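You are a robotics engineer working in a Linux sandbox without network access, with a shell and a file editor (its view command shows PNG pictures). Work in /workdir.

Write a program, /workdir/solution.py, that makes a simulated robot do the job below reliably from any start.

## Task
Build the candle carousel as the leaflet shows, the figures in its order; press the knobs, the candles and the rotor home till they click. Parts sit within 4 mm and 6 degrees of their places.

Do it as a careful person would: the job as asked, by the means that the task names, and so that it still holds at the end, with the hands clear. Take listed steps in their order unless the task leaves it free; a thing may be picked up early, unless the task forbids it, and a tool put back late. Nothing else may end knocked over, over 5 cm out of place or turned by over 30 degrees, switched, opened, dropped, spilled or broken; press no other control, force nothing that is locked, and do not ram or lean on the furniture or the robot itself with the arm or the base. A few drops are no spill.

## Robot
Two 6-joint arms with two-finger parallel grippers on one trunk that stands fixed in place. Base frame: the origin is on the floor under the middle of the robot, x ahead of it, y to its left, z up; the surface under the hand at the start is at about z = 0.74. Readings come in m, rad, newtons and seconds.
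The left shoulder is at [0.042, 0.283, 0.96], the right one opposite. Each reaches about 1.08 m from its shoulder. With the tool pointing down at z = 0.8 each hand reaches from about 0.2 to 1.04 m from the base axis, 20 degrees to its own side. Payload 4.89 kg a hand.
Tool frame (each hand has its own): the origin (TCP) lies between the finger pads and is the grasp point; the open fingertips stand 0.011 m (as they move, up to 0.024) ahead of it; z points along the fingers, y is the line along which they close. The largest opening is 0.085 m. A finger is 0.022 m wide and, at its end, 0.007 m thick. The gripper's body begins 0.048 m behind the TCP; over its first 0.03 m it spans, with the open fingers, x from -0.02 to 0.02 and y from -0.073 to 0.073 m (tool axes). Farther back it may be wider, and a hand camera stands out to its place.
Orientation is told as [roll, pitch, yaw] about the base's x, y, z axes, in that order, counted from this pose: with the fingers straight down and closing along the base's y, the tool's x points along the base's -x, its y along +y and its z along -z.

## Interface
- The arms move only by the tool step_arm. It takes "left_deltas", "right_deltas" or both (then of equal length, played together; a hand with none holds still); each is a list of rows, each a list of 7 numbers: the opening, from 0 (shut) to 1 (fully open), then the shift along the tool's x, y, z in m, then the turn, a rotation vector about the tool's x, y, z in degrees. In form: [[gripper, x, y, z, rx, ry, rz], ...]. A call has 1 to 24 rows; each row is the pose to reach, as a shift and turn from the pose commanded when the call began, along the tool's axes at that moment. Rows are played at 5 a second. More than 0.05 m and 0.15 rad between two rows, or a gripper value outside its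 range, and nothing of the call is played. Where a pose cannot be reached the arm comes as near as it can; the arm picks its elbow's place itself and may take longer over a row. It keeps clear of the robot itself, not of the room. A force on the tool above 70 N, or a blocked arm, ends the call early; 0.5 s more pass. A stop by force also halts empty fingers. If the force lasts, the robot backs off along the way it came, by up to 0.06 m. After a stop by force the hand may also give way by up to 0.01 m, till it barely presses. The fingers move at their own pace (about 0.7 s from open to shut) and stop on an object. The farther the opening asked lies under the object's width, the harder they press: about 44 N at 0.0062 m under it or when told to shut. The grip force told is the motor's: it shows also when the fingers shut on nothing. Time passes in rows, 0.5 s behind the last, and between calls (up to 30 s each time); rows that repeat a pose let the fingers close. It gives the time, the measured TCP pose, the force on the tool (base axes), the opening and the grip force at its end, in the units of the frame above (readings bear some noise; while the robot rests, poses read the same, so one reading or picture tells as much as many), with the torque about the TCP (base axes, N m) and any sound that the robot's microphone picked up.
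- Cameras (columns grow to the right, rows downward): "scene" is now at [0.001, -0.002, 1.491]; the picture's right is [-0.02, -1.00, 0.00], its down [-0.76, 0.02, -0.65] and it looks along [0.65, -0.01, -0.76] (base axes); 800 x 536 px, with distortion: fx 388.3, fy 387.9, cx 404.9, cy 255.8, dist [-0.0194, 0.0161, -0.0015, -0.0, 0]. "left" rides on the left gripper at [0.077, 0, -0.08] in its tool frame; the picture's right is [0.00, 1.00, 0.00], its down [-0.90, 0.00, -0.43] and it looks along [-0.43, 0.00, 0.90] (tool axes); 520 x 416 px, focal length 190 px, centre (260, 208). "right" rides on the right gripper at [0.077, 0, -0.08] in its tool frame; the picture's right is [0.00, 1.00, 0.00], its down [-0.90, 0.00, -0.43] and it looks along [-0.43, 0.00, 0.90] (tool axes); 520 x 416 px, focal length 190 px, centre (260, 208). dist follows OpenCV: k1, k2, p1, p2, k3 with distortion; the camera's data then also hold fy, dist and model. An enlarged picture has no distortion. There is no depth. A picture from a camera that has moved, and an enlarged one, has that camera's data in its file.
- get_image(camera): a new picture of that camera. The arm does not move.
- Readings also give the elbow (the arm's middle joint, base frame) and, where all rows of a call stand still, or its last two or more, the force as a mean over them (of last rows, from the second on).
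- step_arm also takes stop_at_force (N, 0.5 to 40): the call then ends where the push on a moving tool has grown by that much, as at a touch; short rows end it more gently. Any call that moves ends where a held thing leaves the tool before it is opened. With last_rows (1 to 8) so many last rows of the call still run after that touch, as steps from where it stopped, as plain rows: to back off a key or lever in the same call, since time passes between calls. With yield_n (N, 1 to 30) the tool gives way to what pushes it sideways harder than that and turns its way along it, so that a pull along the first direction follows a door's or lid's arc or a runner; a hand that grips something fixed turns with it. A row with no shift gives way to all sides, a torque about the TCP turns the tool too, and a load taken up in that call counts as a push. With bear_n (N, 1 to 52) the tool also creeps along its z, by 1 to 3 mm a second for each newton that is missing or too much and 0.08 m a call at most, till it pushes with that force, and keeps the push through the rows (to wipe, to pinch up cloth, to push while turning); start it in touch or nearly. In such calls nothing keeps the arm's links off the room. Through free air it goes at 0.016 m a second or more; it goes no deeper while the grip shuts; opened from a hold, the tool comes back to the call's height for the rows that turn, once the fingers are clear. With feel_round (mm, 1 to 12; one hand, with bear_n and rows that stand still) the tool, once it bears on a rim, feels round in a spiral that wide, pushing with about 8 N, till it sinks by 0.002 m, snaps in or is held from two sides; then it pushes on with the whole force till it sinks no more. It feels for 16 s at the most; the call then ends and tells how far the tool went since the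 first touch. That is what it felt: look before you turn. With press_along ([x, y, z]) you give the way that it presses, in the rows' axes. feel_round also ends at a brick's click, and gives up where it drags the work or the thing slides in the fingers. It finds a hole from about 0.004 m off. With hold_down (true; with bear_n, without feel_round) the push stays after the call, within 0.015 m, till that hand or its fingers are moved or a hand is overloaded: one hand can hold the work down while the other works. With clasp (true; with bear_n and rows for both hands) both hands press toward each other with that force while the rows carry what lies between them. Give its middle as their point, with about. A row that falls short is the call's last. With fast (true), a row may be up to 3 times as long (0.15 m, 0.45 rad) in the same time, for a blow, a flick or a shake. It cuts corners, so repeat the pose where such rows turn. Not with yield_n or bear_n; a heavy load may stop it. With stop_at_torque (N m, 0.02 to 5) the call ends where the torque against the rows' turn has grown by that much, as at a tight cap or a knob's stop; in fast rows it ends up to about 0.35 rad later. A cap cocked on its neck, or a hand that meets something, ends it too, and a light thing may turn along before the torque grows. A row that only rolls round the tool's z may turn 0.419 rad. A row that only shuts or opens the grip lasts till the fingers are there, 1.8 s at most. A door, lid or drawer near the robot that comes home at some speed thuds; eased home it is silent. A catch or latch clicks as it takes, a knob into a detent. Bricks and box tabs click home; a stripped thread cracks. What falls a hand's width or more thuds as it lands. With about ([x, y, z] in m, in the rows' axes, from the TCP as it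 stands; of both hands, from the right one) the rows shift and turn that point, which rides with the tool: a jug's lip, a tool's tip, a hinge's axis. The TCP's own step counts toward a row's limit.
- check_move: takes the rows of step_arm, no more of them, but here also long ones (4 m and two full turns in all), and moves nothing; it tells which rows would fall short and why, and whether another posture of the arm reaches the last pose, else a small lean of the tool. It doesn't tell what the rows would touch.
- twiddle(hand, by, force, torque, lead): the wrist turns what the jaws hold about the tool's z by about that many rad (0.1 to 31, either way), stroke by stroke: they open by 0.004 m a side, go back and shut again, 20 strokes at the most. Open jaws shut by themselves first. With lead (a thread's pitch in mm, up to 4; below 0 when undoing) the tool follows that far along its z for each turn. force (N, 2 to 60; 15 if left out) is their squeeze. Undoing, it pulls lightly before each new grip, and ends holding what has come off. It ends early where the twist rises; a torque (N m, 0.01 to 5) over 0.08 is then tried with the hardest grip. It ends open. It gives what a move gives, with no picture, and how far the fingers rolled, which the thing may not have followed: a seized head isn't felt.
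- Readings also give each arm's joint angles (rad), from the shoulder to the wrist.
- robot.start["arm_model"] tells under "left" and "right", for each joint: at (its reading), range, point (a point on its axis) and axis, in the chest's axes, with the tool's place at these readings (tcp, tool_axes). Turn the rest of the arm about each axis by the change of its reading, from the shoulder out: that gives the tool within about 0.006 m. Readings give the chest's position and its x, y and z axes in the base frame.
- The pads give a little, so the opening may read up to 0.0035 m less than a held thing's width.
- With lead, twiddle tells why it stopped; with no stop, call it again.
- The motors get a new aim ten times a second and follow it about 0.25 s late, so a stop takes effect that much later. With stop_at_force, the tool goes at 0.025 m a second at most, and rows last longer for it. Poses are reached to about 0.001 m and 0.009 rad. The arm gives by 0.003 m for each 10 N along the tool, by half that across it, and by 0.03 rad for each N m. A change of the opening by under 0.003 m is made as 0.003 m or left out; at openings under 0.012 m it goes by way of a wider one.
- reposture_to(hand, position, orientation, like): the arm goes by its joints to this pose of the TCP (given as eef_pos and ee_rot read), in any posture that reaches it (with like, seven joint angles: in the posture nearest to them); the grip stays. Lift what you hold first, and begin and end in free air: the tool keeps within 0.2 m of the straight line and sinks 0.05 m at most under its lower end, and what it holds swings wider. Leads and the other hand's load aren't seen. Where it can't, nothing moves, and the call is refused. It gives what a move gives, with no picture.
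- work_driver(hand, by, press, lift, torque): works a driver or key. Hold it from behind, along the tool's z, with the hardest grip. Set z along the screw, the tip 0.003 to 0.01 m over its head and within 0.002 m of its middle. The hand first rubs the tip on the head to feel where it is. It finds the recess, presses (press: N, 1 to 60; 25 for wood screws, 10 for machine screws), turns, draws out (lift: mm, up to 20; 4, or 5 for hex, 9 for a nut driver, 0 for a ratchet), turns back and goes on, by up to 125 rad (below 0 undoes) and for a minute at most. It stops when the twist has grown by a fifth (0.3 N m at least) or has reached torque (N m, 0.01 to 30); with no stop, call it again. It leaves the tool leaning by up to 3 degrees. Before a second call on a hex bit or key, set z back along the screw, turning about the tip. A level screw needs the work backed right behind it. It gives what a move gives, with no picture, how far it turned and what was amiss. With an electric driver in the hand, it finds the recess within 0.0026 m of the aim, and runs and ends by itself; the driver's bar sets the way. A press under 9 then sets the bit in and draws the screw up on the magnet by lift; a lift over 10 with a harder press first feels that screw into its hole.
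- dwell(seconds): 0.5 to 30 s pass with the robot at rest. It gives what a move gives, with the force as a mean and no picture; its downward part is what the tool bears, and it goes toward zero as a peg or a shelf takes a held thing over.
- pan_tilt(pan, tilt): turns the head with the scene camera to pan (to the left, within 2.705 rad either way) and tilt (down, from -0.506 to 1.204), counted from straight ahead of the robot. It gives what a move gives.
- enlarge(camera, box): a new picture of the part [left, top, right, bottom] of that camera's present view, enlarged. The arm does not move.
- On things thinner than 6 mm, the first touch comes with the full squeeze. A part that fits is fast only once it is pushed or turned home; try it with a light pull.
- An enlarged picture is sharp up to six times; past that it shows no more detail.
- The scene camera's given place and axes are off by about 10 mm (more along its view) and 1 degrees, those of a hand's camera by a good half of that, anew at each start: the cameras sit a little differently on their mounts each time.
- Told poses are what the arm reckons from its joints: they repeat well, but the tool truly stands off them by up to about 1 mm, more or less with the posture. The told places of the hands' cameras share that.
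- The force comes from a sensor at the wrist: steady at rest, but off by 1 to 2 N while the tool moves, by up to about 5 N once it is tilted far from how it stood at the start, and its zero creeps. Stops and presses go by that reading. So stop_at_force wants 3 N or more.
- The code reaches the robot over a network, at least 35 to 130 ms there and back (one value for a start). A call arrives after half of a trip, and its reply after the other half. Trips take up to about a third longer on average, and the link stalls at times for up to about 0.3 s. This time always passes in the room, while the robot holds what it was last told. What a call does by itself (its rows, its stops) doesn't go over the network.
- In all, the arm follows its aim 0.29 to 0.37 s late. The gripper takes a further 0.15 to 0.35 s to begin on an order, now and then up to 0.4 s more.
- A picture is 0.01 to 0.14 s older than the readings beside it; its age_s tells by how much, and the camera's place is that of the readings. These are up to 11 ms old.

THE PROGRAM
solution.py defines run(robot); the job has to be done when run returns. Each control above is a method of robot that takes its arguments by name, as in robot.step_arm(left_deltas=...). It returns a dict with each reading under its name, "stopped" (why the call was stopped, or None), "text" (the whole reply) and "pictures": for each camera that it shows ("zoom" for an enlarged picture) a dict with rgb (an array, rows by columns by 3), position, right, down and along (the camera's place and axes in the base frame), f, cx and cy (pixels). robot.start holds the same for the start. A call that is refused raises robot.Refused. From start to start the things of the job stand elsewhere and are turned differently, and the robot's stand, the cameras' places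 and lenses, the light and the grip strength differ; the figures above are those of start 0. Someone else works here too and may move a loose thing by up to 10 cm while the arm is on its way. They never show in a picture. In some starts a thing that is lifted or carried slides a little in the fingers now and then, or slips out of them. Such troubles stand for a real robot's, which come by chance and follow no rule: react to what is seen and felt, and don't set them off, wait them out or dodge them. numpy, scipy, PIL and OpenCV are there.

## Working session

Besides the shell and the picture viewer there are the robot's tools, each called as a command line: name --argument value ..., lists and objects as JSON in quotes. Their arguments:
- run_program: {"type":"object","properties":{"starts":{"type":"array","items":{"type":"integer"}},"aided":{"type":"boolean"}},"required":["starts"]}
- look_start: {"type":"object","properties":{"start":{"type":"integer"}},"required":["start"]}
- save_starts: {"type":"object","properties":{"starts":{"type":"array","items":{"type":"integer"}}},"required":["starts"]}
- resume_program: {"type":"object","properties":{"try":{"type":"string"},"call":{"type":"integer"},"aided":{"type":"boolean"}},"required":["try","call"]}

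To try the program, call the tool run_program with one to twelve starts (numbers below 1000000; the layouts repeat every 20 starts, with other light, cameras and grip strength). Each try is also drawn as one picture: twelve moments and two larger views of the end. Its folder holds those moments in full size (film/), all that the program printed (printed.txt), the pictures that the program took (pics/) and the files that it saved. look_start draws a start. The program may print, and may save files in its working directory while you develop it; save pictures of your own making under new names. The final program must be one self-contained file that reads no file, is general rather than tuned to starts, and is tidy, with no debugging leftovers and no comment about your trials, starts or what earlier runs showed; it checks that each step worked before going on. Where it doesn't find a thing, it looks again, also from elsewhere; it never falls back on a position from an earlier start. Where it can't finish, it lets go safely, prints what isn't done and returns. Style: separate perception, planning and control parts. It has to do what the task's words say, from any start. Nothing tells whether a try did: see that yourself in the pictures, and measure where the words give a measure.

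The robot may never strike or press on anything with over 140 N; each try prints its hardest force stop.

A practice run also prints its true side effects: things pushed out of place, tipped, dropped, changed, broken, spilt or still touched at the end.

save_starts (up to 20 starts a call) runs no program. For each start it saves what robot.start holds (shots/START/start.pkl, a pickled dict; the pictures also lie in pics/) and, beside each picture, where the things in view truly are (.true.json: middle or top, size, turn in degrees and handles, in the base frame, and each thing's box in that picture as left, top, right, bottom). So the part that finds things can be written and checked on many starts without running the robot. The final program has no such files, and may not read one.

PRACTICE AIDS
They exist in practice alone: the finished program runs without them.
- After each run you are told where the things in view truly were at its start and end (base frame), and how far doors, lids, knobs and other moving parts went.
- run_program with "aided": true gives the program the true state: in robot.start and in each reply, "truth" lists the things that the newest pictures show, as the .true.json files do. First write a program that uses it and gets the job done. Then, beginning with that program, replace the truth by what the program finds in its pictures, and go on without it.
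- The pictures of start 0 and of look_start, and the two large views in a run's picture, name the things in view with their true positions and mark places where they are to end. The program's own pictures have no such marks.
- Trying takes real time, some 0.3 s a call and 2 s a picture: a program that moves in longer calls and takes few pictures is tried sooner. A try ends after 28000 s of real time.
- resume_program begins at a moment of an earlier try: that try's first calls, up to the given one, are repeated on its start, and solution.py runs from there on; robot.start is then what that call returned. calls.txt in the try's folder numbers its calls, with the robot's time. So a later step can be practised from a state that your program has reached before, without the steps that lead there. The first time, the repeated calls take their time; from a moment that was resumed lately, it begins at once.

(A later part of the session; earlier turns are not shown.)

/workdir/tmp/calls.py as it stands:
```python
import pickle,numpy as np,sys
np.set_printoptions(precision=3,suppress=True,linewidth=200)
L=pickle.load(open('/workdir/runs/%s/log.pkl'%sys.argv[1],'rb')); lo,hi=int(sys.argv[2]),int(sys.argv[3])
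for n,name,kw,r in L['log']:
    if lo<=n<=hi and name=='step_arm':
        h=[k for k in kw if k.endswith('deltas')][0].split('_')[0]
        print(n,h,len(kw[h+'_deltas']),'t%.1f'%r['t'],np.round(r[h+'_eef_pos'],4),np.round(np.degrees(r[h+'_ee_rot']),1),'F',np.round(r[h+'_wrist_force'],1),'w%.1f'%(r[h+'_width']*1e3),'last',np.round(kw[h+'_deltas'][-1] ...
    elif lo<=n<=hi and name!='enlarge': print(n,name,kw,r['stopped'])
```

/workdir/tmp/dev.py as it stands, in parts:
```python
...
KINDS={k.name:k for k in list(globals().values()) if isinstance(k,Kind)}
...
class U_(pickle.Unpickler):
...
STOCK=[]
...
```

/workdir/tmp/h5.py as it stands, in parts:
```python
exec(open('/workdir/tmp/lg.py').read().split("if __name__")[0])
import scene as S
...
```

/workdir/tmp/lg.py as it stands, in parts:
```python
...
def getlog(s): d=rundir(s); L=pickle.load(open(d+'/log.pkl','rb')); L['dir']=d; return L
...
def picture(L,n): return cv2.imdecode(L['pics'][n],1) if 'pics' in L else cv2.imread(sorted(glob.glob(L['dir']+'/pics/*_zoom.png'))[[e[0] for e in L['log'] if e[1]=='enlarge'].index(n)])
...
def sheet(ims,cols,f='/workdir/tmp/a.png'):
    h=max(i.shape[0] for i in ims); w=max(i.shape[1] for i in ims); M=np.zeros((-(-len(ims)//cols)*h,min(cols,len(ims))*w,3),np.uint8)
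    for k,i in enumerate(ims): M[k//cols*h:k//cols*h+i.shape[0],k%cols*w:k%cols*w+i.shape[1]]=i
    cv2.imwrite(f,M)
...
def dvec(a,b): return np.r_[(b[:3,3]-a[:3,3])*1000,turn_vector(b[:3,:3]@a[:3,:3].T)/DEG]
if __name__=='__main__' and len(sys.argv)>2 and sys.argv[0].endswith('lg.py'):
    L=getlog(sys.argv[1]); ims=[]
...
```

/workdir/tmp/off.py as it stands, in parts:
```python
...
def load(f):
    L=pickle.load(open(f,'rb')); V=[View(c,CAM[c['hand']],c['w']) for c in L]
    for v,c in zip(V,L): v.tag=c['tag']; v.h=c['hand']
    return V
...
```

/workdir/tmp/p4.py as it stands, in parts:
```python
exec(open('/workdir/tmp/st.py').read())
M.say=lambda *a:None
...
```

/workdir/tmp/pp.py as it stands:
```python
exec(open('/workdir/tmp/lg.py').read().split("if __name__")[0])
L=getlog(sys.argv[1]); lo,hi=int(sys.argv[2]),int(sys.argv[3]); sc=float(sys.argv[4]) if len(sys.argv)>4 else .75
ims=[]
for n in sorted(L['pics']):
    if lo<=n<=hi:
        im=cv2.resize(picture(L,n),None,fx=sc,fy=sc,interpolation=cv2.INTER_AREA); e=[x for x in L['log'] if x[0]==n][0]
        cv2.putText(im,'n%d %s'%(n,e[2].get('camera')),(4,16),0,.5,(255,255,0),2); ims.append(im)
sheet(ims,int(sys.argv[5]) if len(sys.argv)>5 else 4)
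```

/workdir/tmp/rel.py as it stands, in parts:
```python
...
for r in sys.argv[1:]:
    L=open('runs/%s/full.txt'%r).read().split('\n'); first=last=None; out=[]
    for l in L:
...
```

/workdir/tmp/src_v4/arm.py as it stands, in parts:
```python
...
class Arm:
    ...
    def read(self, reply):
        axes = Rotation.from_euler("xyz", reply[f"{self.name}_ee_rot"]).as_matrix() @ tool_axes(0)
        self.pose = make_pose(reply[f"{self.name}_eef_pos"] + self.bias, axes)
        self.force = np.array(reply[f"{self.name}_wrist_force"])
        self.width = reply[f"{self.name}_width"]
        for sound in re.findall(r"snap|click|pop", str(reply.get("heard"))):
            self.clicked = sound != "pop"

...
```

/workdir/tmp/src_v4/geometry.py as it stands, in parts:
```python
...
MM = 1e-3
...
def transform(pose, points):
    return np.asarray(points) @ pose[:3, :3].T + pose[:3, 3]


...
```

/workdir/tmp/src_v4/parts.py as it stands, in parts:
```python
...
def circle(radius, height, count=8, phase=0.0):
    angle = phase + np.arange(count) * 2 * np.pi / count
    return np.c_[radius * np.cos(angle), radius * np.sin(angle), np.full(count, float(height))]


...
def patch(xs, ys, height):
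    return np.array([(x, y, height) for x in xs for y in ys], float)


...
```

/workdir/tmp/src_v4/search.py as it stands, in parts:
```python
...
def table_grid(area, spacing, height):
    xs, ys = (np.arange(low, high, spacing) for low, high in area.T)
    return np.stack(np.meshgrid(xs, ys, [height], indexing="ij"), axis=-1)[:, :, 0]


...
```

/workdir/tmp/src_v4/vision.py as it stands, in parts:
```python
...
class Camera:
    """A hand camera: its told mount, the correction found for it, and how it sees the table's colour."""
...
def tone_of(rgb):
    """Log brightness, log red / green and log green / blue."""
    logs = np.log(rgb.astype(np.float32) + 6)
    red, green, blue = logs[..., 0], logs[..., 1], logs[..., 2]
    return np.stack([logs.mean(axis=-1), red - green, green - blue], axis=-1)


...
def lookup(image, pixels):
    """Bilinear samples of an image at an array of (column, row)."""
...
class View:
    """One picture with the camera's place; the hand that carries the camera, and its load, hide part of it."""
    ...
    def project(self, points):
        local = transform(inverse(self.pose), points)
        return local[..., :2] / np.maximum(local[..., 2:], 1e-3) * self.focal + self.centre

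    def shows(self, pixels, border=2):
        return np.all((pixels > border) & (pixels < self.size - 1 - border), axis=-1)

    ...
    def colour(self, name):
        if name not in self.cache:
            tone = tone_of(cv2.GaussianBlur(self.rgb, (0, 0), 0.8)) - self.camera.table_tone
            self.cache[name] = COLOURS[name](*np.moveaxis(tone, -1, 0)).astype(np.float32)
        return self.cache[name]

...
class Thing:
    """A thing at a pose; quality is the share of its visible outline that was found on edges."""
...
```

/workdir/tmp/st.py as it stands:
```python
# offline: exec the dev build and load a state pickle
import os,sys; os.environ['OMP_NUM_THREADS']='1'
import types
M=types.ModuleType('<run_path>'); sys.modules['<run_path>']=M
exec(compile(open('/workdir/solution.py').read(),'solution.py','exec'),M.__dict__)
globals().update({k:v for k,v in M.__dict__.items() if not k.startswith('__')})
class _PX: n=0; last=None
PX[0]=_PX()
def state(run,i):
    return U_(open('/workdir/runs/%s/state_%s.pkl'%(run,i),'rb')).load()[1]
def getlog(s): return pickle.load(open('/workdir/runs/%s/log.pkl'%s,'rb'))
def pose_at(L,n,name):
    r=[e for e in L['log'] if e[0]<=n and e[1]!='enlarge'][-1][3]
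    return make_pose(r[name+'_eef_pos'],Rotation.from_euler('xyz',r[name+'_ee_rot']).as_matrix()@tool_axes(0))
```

```bash
cd /workdir; for s in 3 6 15 18; do echo == $s; grep "FORCED\|Trouble\|STOCK\|no plan\|heard" runs/024_start$s/full.txt | grep -v "slipped out" | cut -c1-110 | tr '\n' ';' | sed 's/  */ /g'; echo; done; ls runs/024_start15/film; python - <<'E'
import cv2,glob,numpy as np
ims=[cv2.imread(sorted(glob.glob('/workdir/runs/024_start%d/film/*'%s))[-1]) for s in (3,6,15,18)]
print(ims[0].shape)
E
```

```text
== 3
[70] ! heard: thud;[70] FORCED SLIP candle [ 731. -198. 880.];[119] STOCK 2 candle [0.731, -0.198, 0.88];[131] ! heard: thud;[131] FORCED SLIP post [ 746. -141. 917.];[183] STOCK 3 post [0.746, -0.141, 0.917];[194] ! heard: thud;[194] FORCED SLIP spindle [741. -23. 933.];[243] STOCK 4 spindle [0.741, -0.023, 0.933];[254] FORCED SLIP gnome [543. -97. 811.];[307] STOCK 5 gnome [0.543, -0.097, 0.811];[318] FORCED SLIP bearing [656. 33. 819.];[369] STOCK 6 bearing [0.656, 0.033, 0.819];[381] ! heard: thud;[381] FORCED SLIP candle [ 735. -120. 877.];[432] STOCK 7 candle [0.735, -0.12, 0.877];[443] FORCED SLIP post [715. 2. 884.];[492] STOCK 8 post [0.715, 0.002, 0.884];[502] FORCED SLIP snowman [ 471. -255. 790.];[555] STOCK 9 snowman [0.471, -0.255, 0.79];[566] FORCED SLIP fir [591. -72. 792.];[619] STOCK 10 fir [0.591, -0.072, 0.792];[629] FORCED SLIP knob [516. -21. 774.];[683] STOCK 11 knob [0.516, -0.021, 0.774];[693] FORCED SLIP crossbar [819. 76. 770.];[742] STOCK 12 crossbar [0.819, 0.076, 0.77];[753] FORCED SLIP rotor [712. 323. 786.];[806] STOCK 13 rotor [0.712, 0.323, 0.786];[816] FORCED SLIP turntable [531. 303. 779.];[863] STOCK 14 turntable [0.531, 0.303, 0.779];[867] Trouble the candle is not where it was;[918] STOCK 15 candle [0.756, -0.172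, 0.776];
== 6
[74] FORCED SLIP candle [ 734. -366. 889.];[127] STOCK 2 candle [0.734, -0.366, 0.889];[142] ! heard: thud;[142] FORCED SLIP post [ 709. -303. 920.];[197] STOCK 3 post [0.709, -0.303, 0.92];[212] ! heard: thud;[212] FORCED SLIP spindle [ 640. -184. 921.];[267] STOCK 4 spindle [0.64, -0.184, 0.921];[283] FORCED SLIP gnome [ 930. -335. 899.];[332] STOCK 5 gnome [0.93, -0.335, 0.899];[337] Trouble the candle is not where it was;[391] STOCK 6 candle [0.73, -0.32, 0.778];[402] FORCED SLIP post [ 680. -181. 893.];[455] STOCK 7 post [0.68, -0.181, 0.893];[471] ! heard: thud;[471] FORCED SLIP snowman [ 691. -240. 865.];[525] STOCK 8 snowman [0.691, -0.24, 0.865];[540] FORCED SLIP rotor [630. 34. 874.];[591] STOCK 9 rotor [0.63, 0.034, 0.874];[606] FORCED SLIP candle [ 621. -239. 838.];[659] STOCK 10 candle [0.621, -0.239, 0.838];
== 15
[70] FORCED SLIP candle [ 651. -246. 887.];[119] STOCK 2 candle [0.651, -0.246, 0.887];[130] FORCED SLIP post [ 642. -100. 911.];[183] STOCK 3 post [0.642, -0.1, 0.911];[194] FORCED SLIP spindle [ 718. -193. 942.];[245] STOCK 4 spindle [0.718, -0.193, 0.942];[249] Trouble the gnome is not where it was;[298] STOCK 5 gnome [0.847, -0.217, 0.766];[309] FORCED SLIP bearing [553. -18. 830.];[362] STOCK 6 bearing [0.553, -0.018, 0.83];[367] Trouble the candle is not where it was;[421] STOCK 7 candle [0.663, -0.201, 0.779];[425] Trouble the post is not where it was;[476] STOCK 8 post [0.738, -0.127, 0.82];[487] FORCED SLIP snowman [648. 77. 868.];[536] STOCK 9 snowman [0.648, 0.077, 0.868];[548] FORCED SLIP knob [532. -72. 773.];[601] STOCK 10 knob [0.532, -0.072, 0.773];[612] FORCED SLIP crossbar [713. 58. 853.];[661] STOCK 11 crossbar [0.713, 0.058, 0.853];[672] FORCED SLIP rotor [657. 218. 863.];[721] STOCK 12 rotor [0.657, 0.218, 0.863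];[732] FORCED SLIP turntable [421. 191. 779.];[781] STOCK 13 turntable [0.421, 0.191, 0.779];[785] Trouble the candle is not where it was;[839] STOCK 14 candle [0.676, -0.157, 0.779];
== 18
[71] ! heard: thud;[71] FORCED SLIP candle [ 681. -152. 878.];[122] STOCK 2 candle [0.681, -0.152, 0.878];[133] ! heard: thud;[133] FORCED SLIP post [ 716. -173. 921.];[184] STOCK 3 post [0.716, -0.173, 0.921];[195] FORCED SLIP spindle [ 746. -131. 909.];[246] STOCK 4 spindle [0.746, -0.131, 0.909];[257] FORCED SLIP gnome [572. 93. 871.];[309] STOCK 5 gnome [0.572, 0.093, 0.871];[320] FORCED SLIP bearing [598. -79. 813.];[373] STOCK 6 bearing [0.598, -0.079, 0.813];[384] ! heard: thud;[384] FORCED SLIP candle [680. -80. 873.];[435] STOCK 7 candle [0.68, -0.08, 0.873];[446] FORCED SLIP post [775. -91. 892.];[495] STOCK 8 post [0.775, -0.091, 0.892];[505] FORCED SLIP snowman [ 487. -178. 789.];[559] STOCK 9 snowman [0.487, -0.178, 0.789];[570] FORCED SLIP knob [ 469. -174. 832.];[623] STOCK 10 knob [0.469, -0.174, 0.832];[634] ! heard: thud;[634] FORCED SLIP crossbar [568. 75. 964.];[687] STOCK 11 crossbar [0.568, 0.075, 0.964];[697] FORCED SLIP rotor [688. 299. 786.];[746] STOCK 12 rotor [0.688, 0.299, 0.786];[756] FORCED SLIP turntable [501. 283. 778.];[803] STOCK 13 turntable [0.501, 0.283, 0.778];[814] FORCED SLIP candle [ 716. -127. 814.];[865] STOCK 14 candle [0.716, -0.127, 0.814];
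00_0s.png
01_35s.png
02_98s.png
03_149s.png
04_218s.png
05_305s.png
06_472s.png
07_667s.png
08_872s.png
09_1034s.png
10_1213s.png
11_1408s.png
(400, 640, 3)
```

```bash
cd /workdir; python - <<'E'
import cv2,glob,numpy as np
ims=[cv2.imread('/workdir/runs/024_start%d/film.png'%s) for s in (3,6,15,18)]
print(ims[0].shape)
h=ims[0].shape[0]
E
cat > tmp/a2.py <<'E'
exec(open('/workdir/tmp/lg.py').read().split("if __name__")[0])
ims=[]
for r,ns in (('024_start3',(868,880)),('024_start6',(338,350)),('024_start15',(786,800))):
    L=getlog(r); k=[n for n in sorted(L['pics']) if ns[0]<=n<=ns[1]][:3]
    for n in k:
        im=picture(L,n); cv2.putText(im,'%s n%d'%(r,n),(4,16),0,.5,(255,255,0),2); ims.append(im)
sheet(ims,3)
E
python tmp/a2.py
```

```text
(1000, 1280, 3)
```

View /workdir/tmp/a.png

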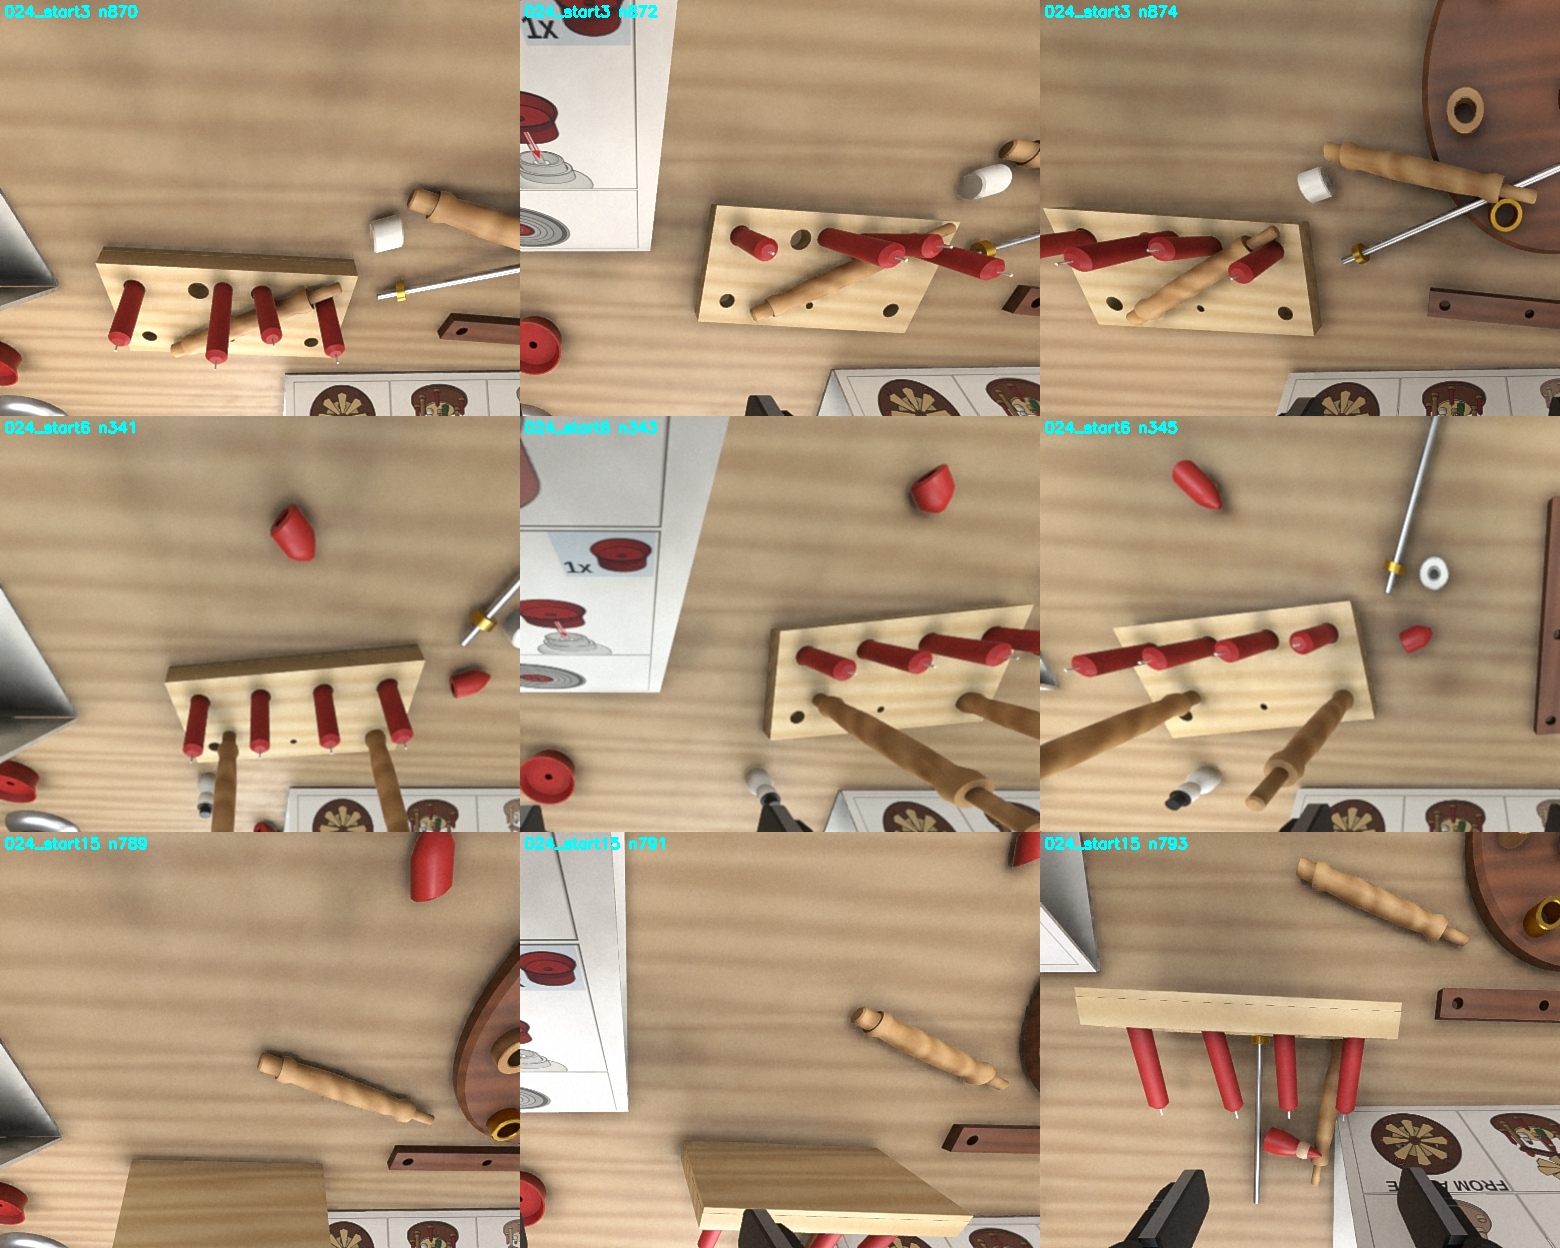

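```bash
cd /workdir; python tmp/calls.py 024_start15 190 204; python tmp/pp.py 024_start15 190 206 .6 5
```

```text
191 right 1 t327.5 [ 0.72  -0.194  0.899] [ 0.  -0.1 73.6] F [-0.1 -0.1  0. ] w5.5 last [0. 0. 0. 0. 0. 0. 0.] 
193 right 5 t329.3 [ 0.719 -0.194  0.923] [ 0.  -0.1 73.7] F [ 0.2  0.2 -1.2] w5.5 last [ 0.    -0.     0.    -0.025  0.     0.     0.   ] 
194 right 4 t330.9 [ 0.72  -0.193  1.008] [ 0.   0.  73.6] F [ 0.2 -0.1 -1.1] w13.9 last [ 0.159 -0.     0.    -0.084  0.     0.     0.   ] 
195 right 1 t332.9 [ 0.72  -0.193  1.008] [ 0.   0.  73.6] F [ 0.1  0.2 -1.1] w85.2 last [1. 0. 0. 0. 0. 0. 0.] 
196 right 19 t337.5 [ 0.651 -0.194  0.93 ] [  0.  -30.1   0.3] F [ 0.5 -0.7  0.3] w85.2 last [  1.      0.02    0.065   0.077  19.234 -25.726  71.783] 
198 right 13 t341.0 [ 0.757 -0.364  0.909] [0.1 0.  0.1] F [ 0.2  0.2 -0.8] w85.2 last [ 1.    -0.08  -0.17   0.071  0.023 30.034  0.084] 
200 right 17 t345.3 [ 0.756 -0.023  0.909] [0.  0.  0.1] F [ 0.3  0.  -0.2] w85.2 last [ 1.    -0.     0.34   0.     0.029 -0.     0.029] 
202 right 1 t346.3 [ 0.756 -0.024  0.909] [0.  0.  0.1] F [ 0.1 -0.1 -0.5] w85.2 last [1. 0. 0. 0. 0. 0. 0.] 
203 right 18 t350.7 [0.599 0.112 0.933] [  0.  -25.1 -70. ] F [ 0.7 -0.6  0.3] w85.2 last [  1.      0.156   0.136  -0.025  15.265 -21.789  68.856] 
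```

View /workdir/tmp/a.png

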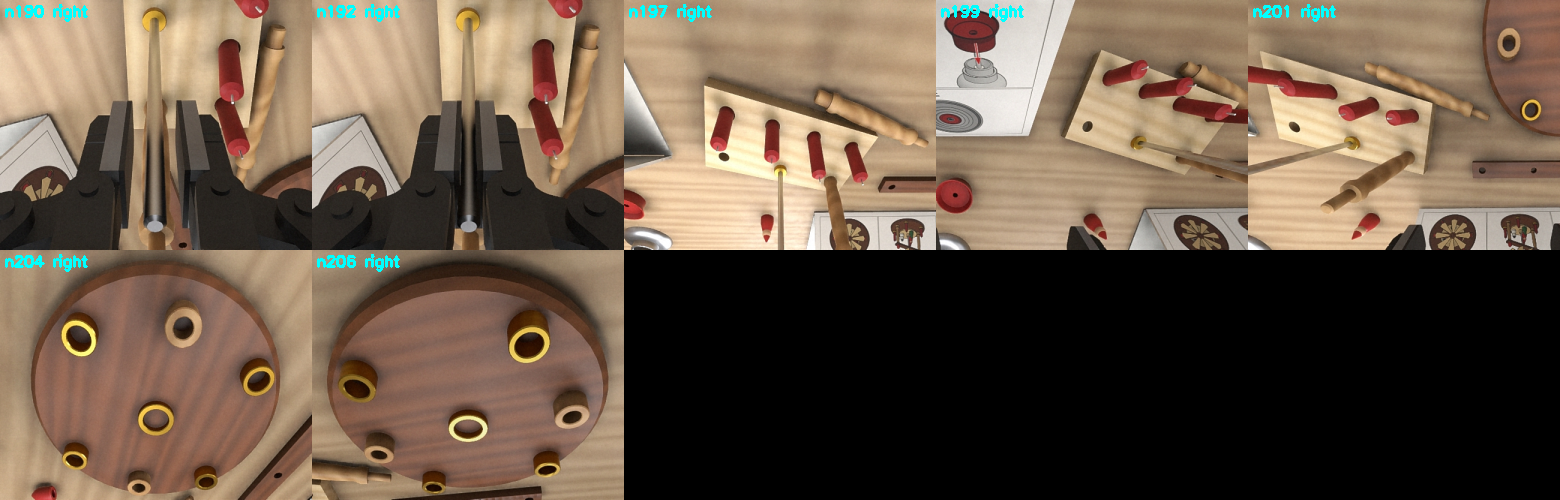

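```bash
cd /workdir; cat > tmp/dr.py <<'E'
# drop dataset: samples() -> (run, stock index, kind, place, truth things)
exec(open('/workdir/tmp/st.py').read())
import re as _re
NAMES={'spindle bearing':'bearing','carousel spindle':'spindle','carousel turntable':'turntable','wooden fir':'fir','wooden snowman':'snowman','wooden gnome':'gnome','carousel post':'post','carousel crossbar':'crossbar','post knob':'knob','carousel rotor':'rotor','carousel candle':'candle'}
def truth_upto(L,lo,hi):
    best=[]
    for e in L['log']:
        if lo<=e[0]<=hi and e[3].get('truth'):
            T=e[3]['truth']; T=T['things'] if isinstance(T,dict) else T
            for t in T:
                if not any(b['name']==t['name'] and np.linalg.norm(np.subtract(b['centre'],t['centre']))<.008 for b in best): best.append(t)
    return best
def mkview(L,r,cams):
    key=r['mount'].tobytes()
    if key not in cams:
        cam=cams[key]=Camera.__new__(Camera); cam.mount=r['mount']; cam.correction=r['corr'].copy(); cam.table_tone=r['tone']
    v=View(dict(r['pic'],n=r['n'],rgb=cv2.imdecode(L['pics'][r['n']],1)[...,::-1].copy()),cams[key],r['opening'],r['load'] and Thing(KINDS[r['load'][0]],r['load'][1])); v.n=r['n']; return v
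def stock(run,L,k):
    n,(s,recs)=U_(open('/workdir/runs/%s/stock_%d.pkl'%(run,k),'rb')).load(); cams={}
    return n,s,[mkview(L,r,cams) for r in recs]
E
cat > tmp/a3.py <<'E'
exec(open('tmp/dr.py').read())
for run in ('024_start3','024_start6','024_start15','024_start18'):
    L=getlog(run); txt=open('runs/%s/full.txt'%run).read(); prev=truth_upto(L,0,59); print(run)
    for n,k,kind,pl in _re.findall(r'\[(\d+)\] STOCK (\d+) (\w+) (\[.*\])',txt):
        now=truth_upto(L,int(n)-30,int(n)); pl=np.array(eval(pl))
        new=[t for t in now if not any(b['name']==t['name'] and np.linalg.norm(np.subtract(b['centre'],t['centre']))<.004 for b in prev)]
        print(' ',k,kind,'h%.0f'%(pl[2]*1000-740),'|','; '.join('%s d%.0f z%.0f tilt%s'%(NAMES.get(t['name'],t['name']),1000*np.linalg.norm(np.subtract(t['centre'],pl)[:2]),t['centre'][2]*1000-740,t['tilt']) for t in new)[:150]); prev=now
E
python tmp/a3.py
```

```text
024_start3
  2 candle h140 | 
  3 post h177 | post d51 z28 tilt90; candle d27 z38 tilt11
  4 spindle h193 | spindle d24 z18 tilt82
  5 gnome h71 | 
  6 bearing h79 | bearing d135 z10 tilt90
  7 candle h137 | candle d80 z52 tilt0
  8 post h144 | post d14 z23 tilt76
  9 snowman h50 | 
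  10 fir h52 | 
  11 knob h34 | knob d4 z9 tilt90
  12 crossbar h30 | 
  13 rotor h46 | 
  14 turntable h39 | 
  15 candle h36 | 
024_start6
  2 candle h149 | 
  3 post h180 | post d73 z94 tilt0
  4 spindle h181 | spindle d45 z6 tilt92; fir d92 z9 tilt100
  5 gnome h159 | gnome d51 z9 tilt100
  6 candle h38 | 
  7 post h153 | post d82 z8 tilt90; post d202 z8 tilt90; knob d45 z9 tilt90
  8 snowman h125 | snowman d67 z43 tilt0
  9 rotor h134 | rotor d72 z21 tilt0
  10 candle h98 | candle d28 z7 tilt90
024_start15
  2 candle h147 | 
  3 post h171 | post d25 z8 tilt90; candle d68 z38 tilt10
  4 spindle h202 | 
  5 gnome h26 | spindle d21 z12 tilt96; gnome d56 z18 tilt73; post d85 z16 tilt94; candle d107 z66 tilt105; candle d74 z66 tilt105; candle d55 z65 tilt106
  6 bearing h90 | bearing d74 z9 tilt0
  7 candle h39 | 
  8 post h80 | 
  9 snowman h128 | snowman d37 z41 tilt0
  10 knob h33 | knob d12 z9 tilt90
  11 crossbar h113 | crossbar d30 z5 tilt0
  12 rotor h123 | rotor d66 z21 tilt0
  13 turntable h39 | 
  14 candle h39 | 
024_start18
  2 candle h138 | 
  3 post h181 | 
  4 spindle h169 | 
  5 gnome h131 | gnome d38 z28 tilt96
  6 bearing h73 | bearing d131 z10 tilt90; spindle d188 z92 tilt3
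  7 candle h133 | spindle d116 z92 tilt0; candle d52 z7 tilt90
  8 post h152 | 
  9 snowman h49 | 
  10 knob h92 | knob d63 z9 tilt90
  11 crossbar h224 | crossbar d33 z37 tilt0
  12 rotor h46 | 
  13 turntable h38 | 
  14 candle h74 | 
```

```bash
cd /workdir; cat > tmp/a4.py <<'E'
exec(open('tmp/dr.py').read())
ims=[]
for run,k,idx in (('024_start3',8,(0,1)),('024_start6',7,(0,2)),('024_start15',3,(0,1))):
    L=getlog(run); n,s,V=stock(run,L,k)
    for i in idx:
        v=V[i]; tone=tone_of(cv2.GaussianBlur(v.rgb,(0,0),.8))-v.camera.table_tone
        m=np.dstack([v.colour('white'),v.colour('brass'),v.colour('beech')])
        t=np.dstack([tone[...,2]*400+128,tone[...,0]*0+128,tone[...,1]*600+128]).clip(0,255)
        ims.append(cv2.resize(np.hstack([v.rgb[...,::-1],(m*255).astype(np.uint8),t.astype(np.uint8)]),None,fx=.55,fy=.55,interpolation=cv2.INTER_AREA))
cv2.imwrite('tmp/a.png',np.vstack([np.hstack(ims[i:i+2]) for i in (0,2,4)]))
E
python tmp/a4.py
```

```text
(no output)
```

View /workdir/tmp/a.png

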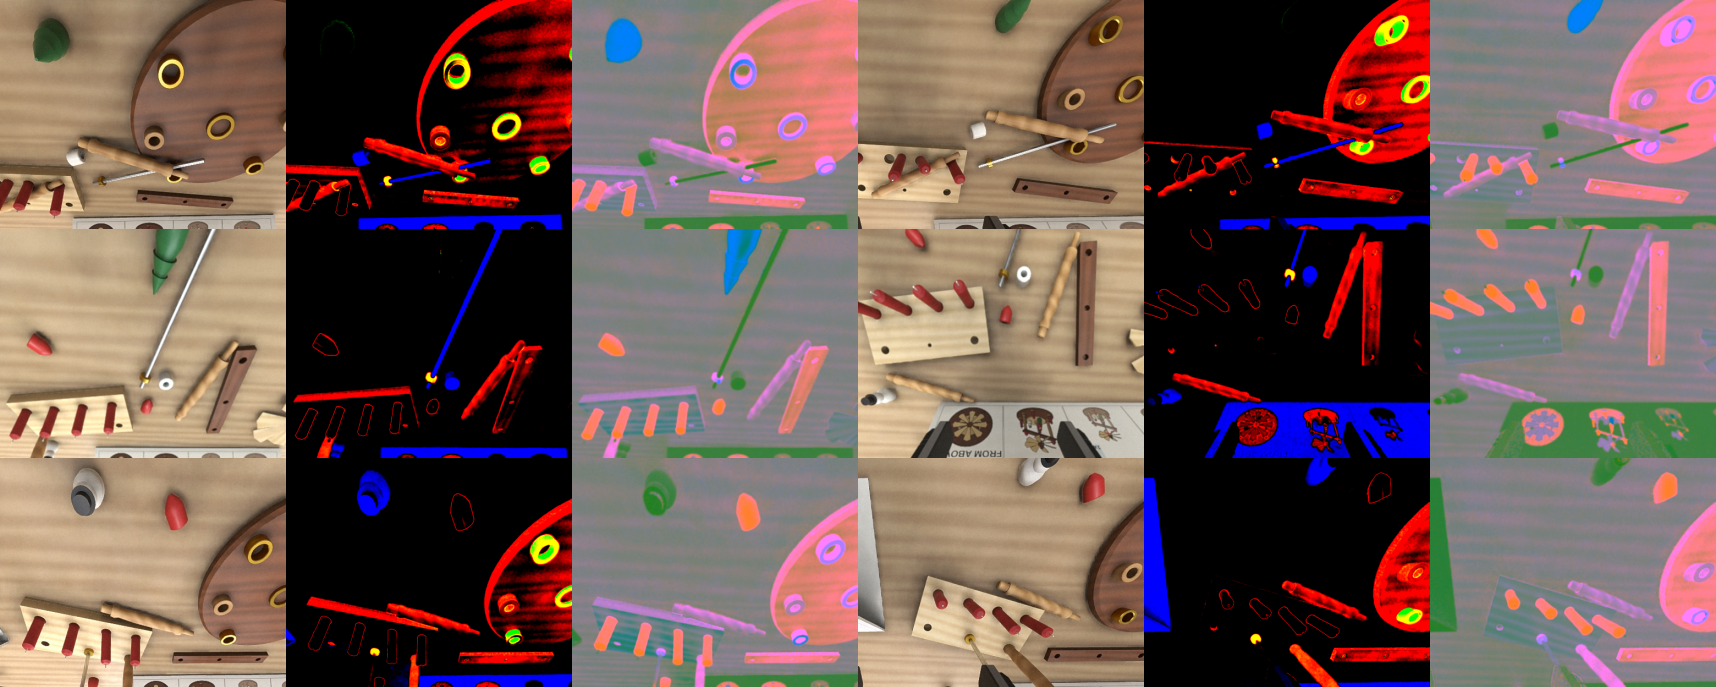

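```bash
cd /workdir; cat > tmp/a5.py <<'E'
exec(open('tmp/dr.py').read())
np.set_printoptions(precision=2)
def tones(V,P):
    out=[]
    for v in V:
        px=v.project(P); ok=v.shows(px); ok[ok]=lookup(v.masked,px[ok])==0
        if ok.any(): out.append(lookup(tone_of(cv2.GaussianBlur(v.rgb,(0,0),.8))-v.camera.table_tone,px[ok]))
    t=np.vstack(out); return np.percentile(t,[10,50,90],axis=0).T.round(2).tolist()
for run,k in (('024_start3',8),('024_start6',7),('024_start15',3),('024_start18',3)):
    L=getlog(run); n,s,V=stock(run,L,k); T=truth_upto(L,n-30,n); print(run)
    for t in T:
        if t['name'] in('carousel post','carousel spindle'):
            c=np.array(t['centre']); print(' ',t['name'][9:],t['tilt'],t['yaw'],tones(V,c+np.random.randn(20,3)*.0007))
    print('  base',tones(V,transform(s.base.pose,circle(45,18,20)*MM)))
    print('  rack',tones(V,transform(s.rack.pose,patch((-45,45),(0,20),20)*MM)))
    print('  table',tones(V,table_grid(np.array([(.3,.25),(.4,.4)]),.01,.74).reshape(-1,3)))
E
python tmp/a5.py
```

```text
024_start3
  spindle 82 171.0 [[-0.4, 0.14, 0.4], [-0.16, -0.13, -0.0], [-0.22, -0.21, -0.04]]
  post 76 162.0 [[-0.42, -0.12, -0.0], [0.07, 0.1, 0.14], [0.11, 0.14, 0.2]]
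  post 90 28.0 [[-1.15, -0.15, 0.18], [0.05, 0.08, 0.82], [-0.01, 0.09, 0.12]]
  base [[-0.56, -0.35, -0.23], [0.09, 0.15, 0.2], [-0.1, -0.05, 0.0]]
  rack [[-0.3, 0.19, 0.34], [-0.04, -0.02, 0.07], [-0.01, 0.02, 0.08]]
  table [[-0.05, 0.04, 0.16], [-0.01, -0.0, 0.02], [-0.02, 0.01, 0.03]]
024_start6
  spindle 92 -112.0 [[-0.4, -0.14, 0.21], [-0.12, -0.03, 0.01], [-0.2, -0.08, -0.01]]
  post 90 72.0 [[-0.37, -0.04, 0.05], [0.06, 0.08, 0.12], [0.09, 0.14, 0.19]]
  post 90 163.0 [[-0.53, -0.26, 0.27], [-0.02, 0.11, 0.15], [-0.04, 0.18, 0.21]]
  base [[-0.53, -0.38, -0.2], [0.09, 0.16, 0.22], [-0.09, -0.03, 0.03]]
  rack [[0.07, 0.28, 0.33], [-0.09, -0.03, 0.0], [-0.01, 0.01, 0.04]]
  table [[-0.1, -0.01, 0.07], [-0.01, 0.0, 0.02], [-0.02, 0.02, 0.04]]
024_start15
  spindle 0 74.0 [[-0.38, -0.19, -0.09], [-0.01, 0.0, 0.03], [0.02, 0.07, 0.09]]
  post 0 74.0 [[-0.93, -0.62, -0.41], [0.13, 0.17, 0.24], [0.17, 0.2, 0.33]]
  post 90 -21.0 [[-0.34, -0.06, 0.09], [0.05, 0.06, 0.1], [0.08, 0.11, 0.18]]
  base [[-0.51, -0.35, -0.23], [0.11, 0.15, 0.2], [-0.08, -0.04, 0.02]]
  rack [[-0.31, 0.2, 0.34], [-0.07, -0.04, 0.04], [-0.02, 0.01, 0.04]]
  table [[-0.12, 0.01, 0.08], [-0.01, 0.0, 0.02], [-0.02, 0.01, 0.03]]
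024_start18
  spindle 0 79.0 [[-0.34, -0.2, 0.0], [-0.01, 0.01, 0.06], [0.01, 0.05, 0.09]]
  post 0 79.0 [[-0.77, -0.6, -0.43], [0.11, 0.18, 0.21], [0.15, 0.26, 0.3]]
  post 0 79.0 [[-0.62, -0.49, -0.42], [0.14, 0.17, 0.19], [0.22, 0.24, 0.28]]
  base [[-0.46, -0.33, -0.21], [0.11, 0.14, 0.19], [-0.08, -0.05, 0.01]]
  rack [[-0.17, 0.18, 0.34], [-0.06, -0.02, 0.12], [-0.02, 0.02, 0.06]]
  table [[-0.13, -0.03, 0.07], [-0.01, 0.0, 0.02], [-0.02, 0.01, 0.04]]
```

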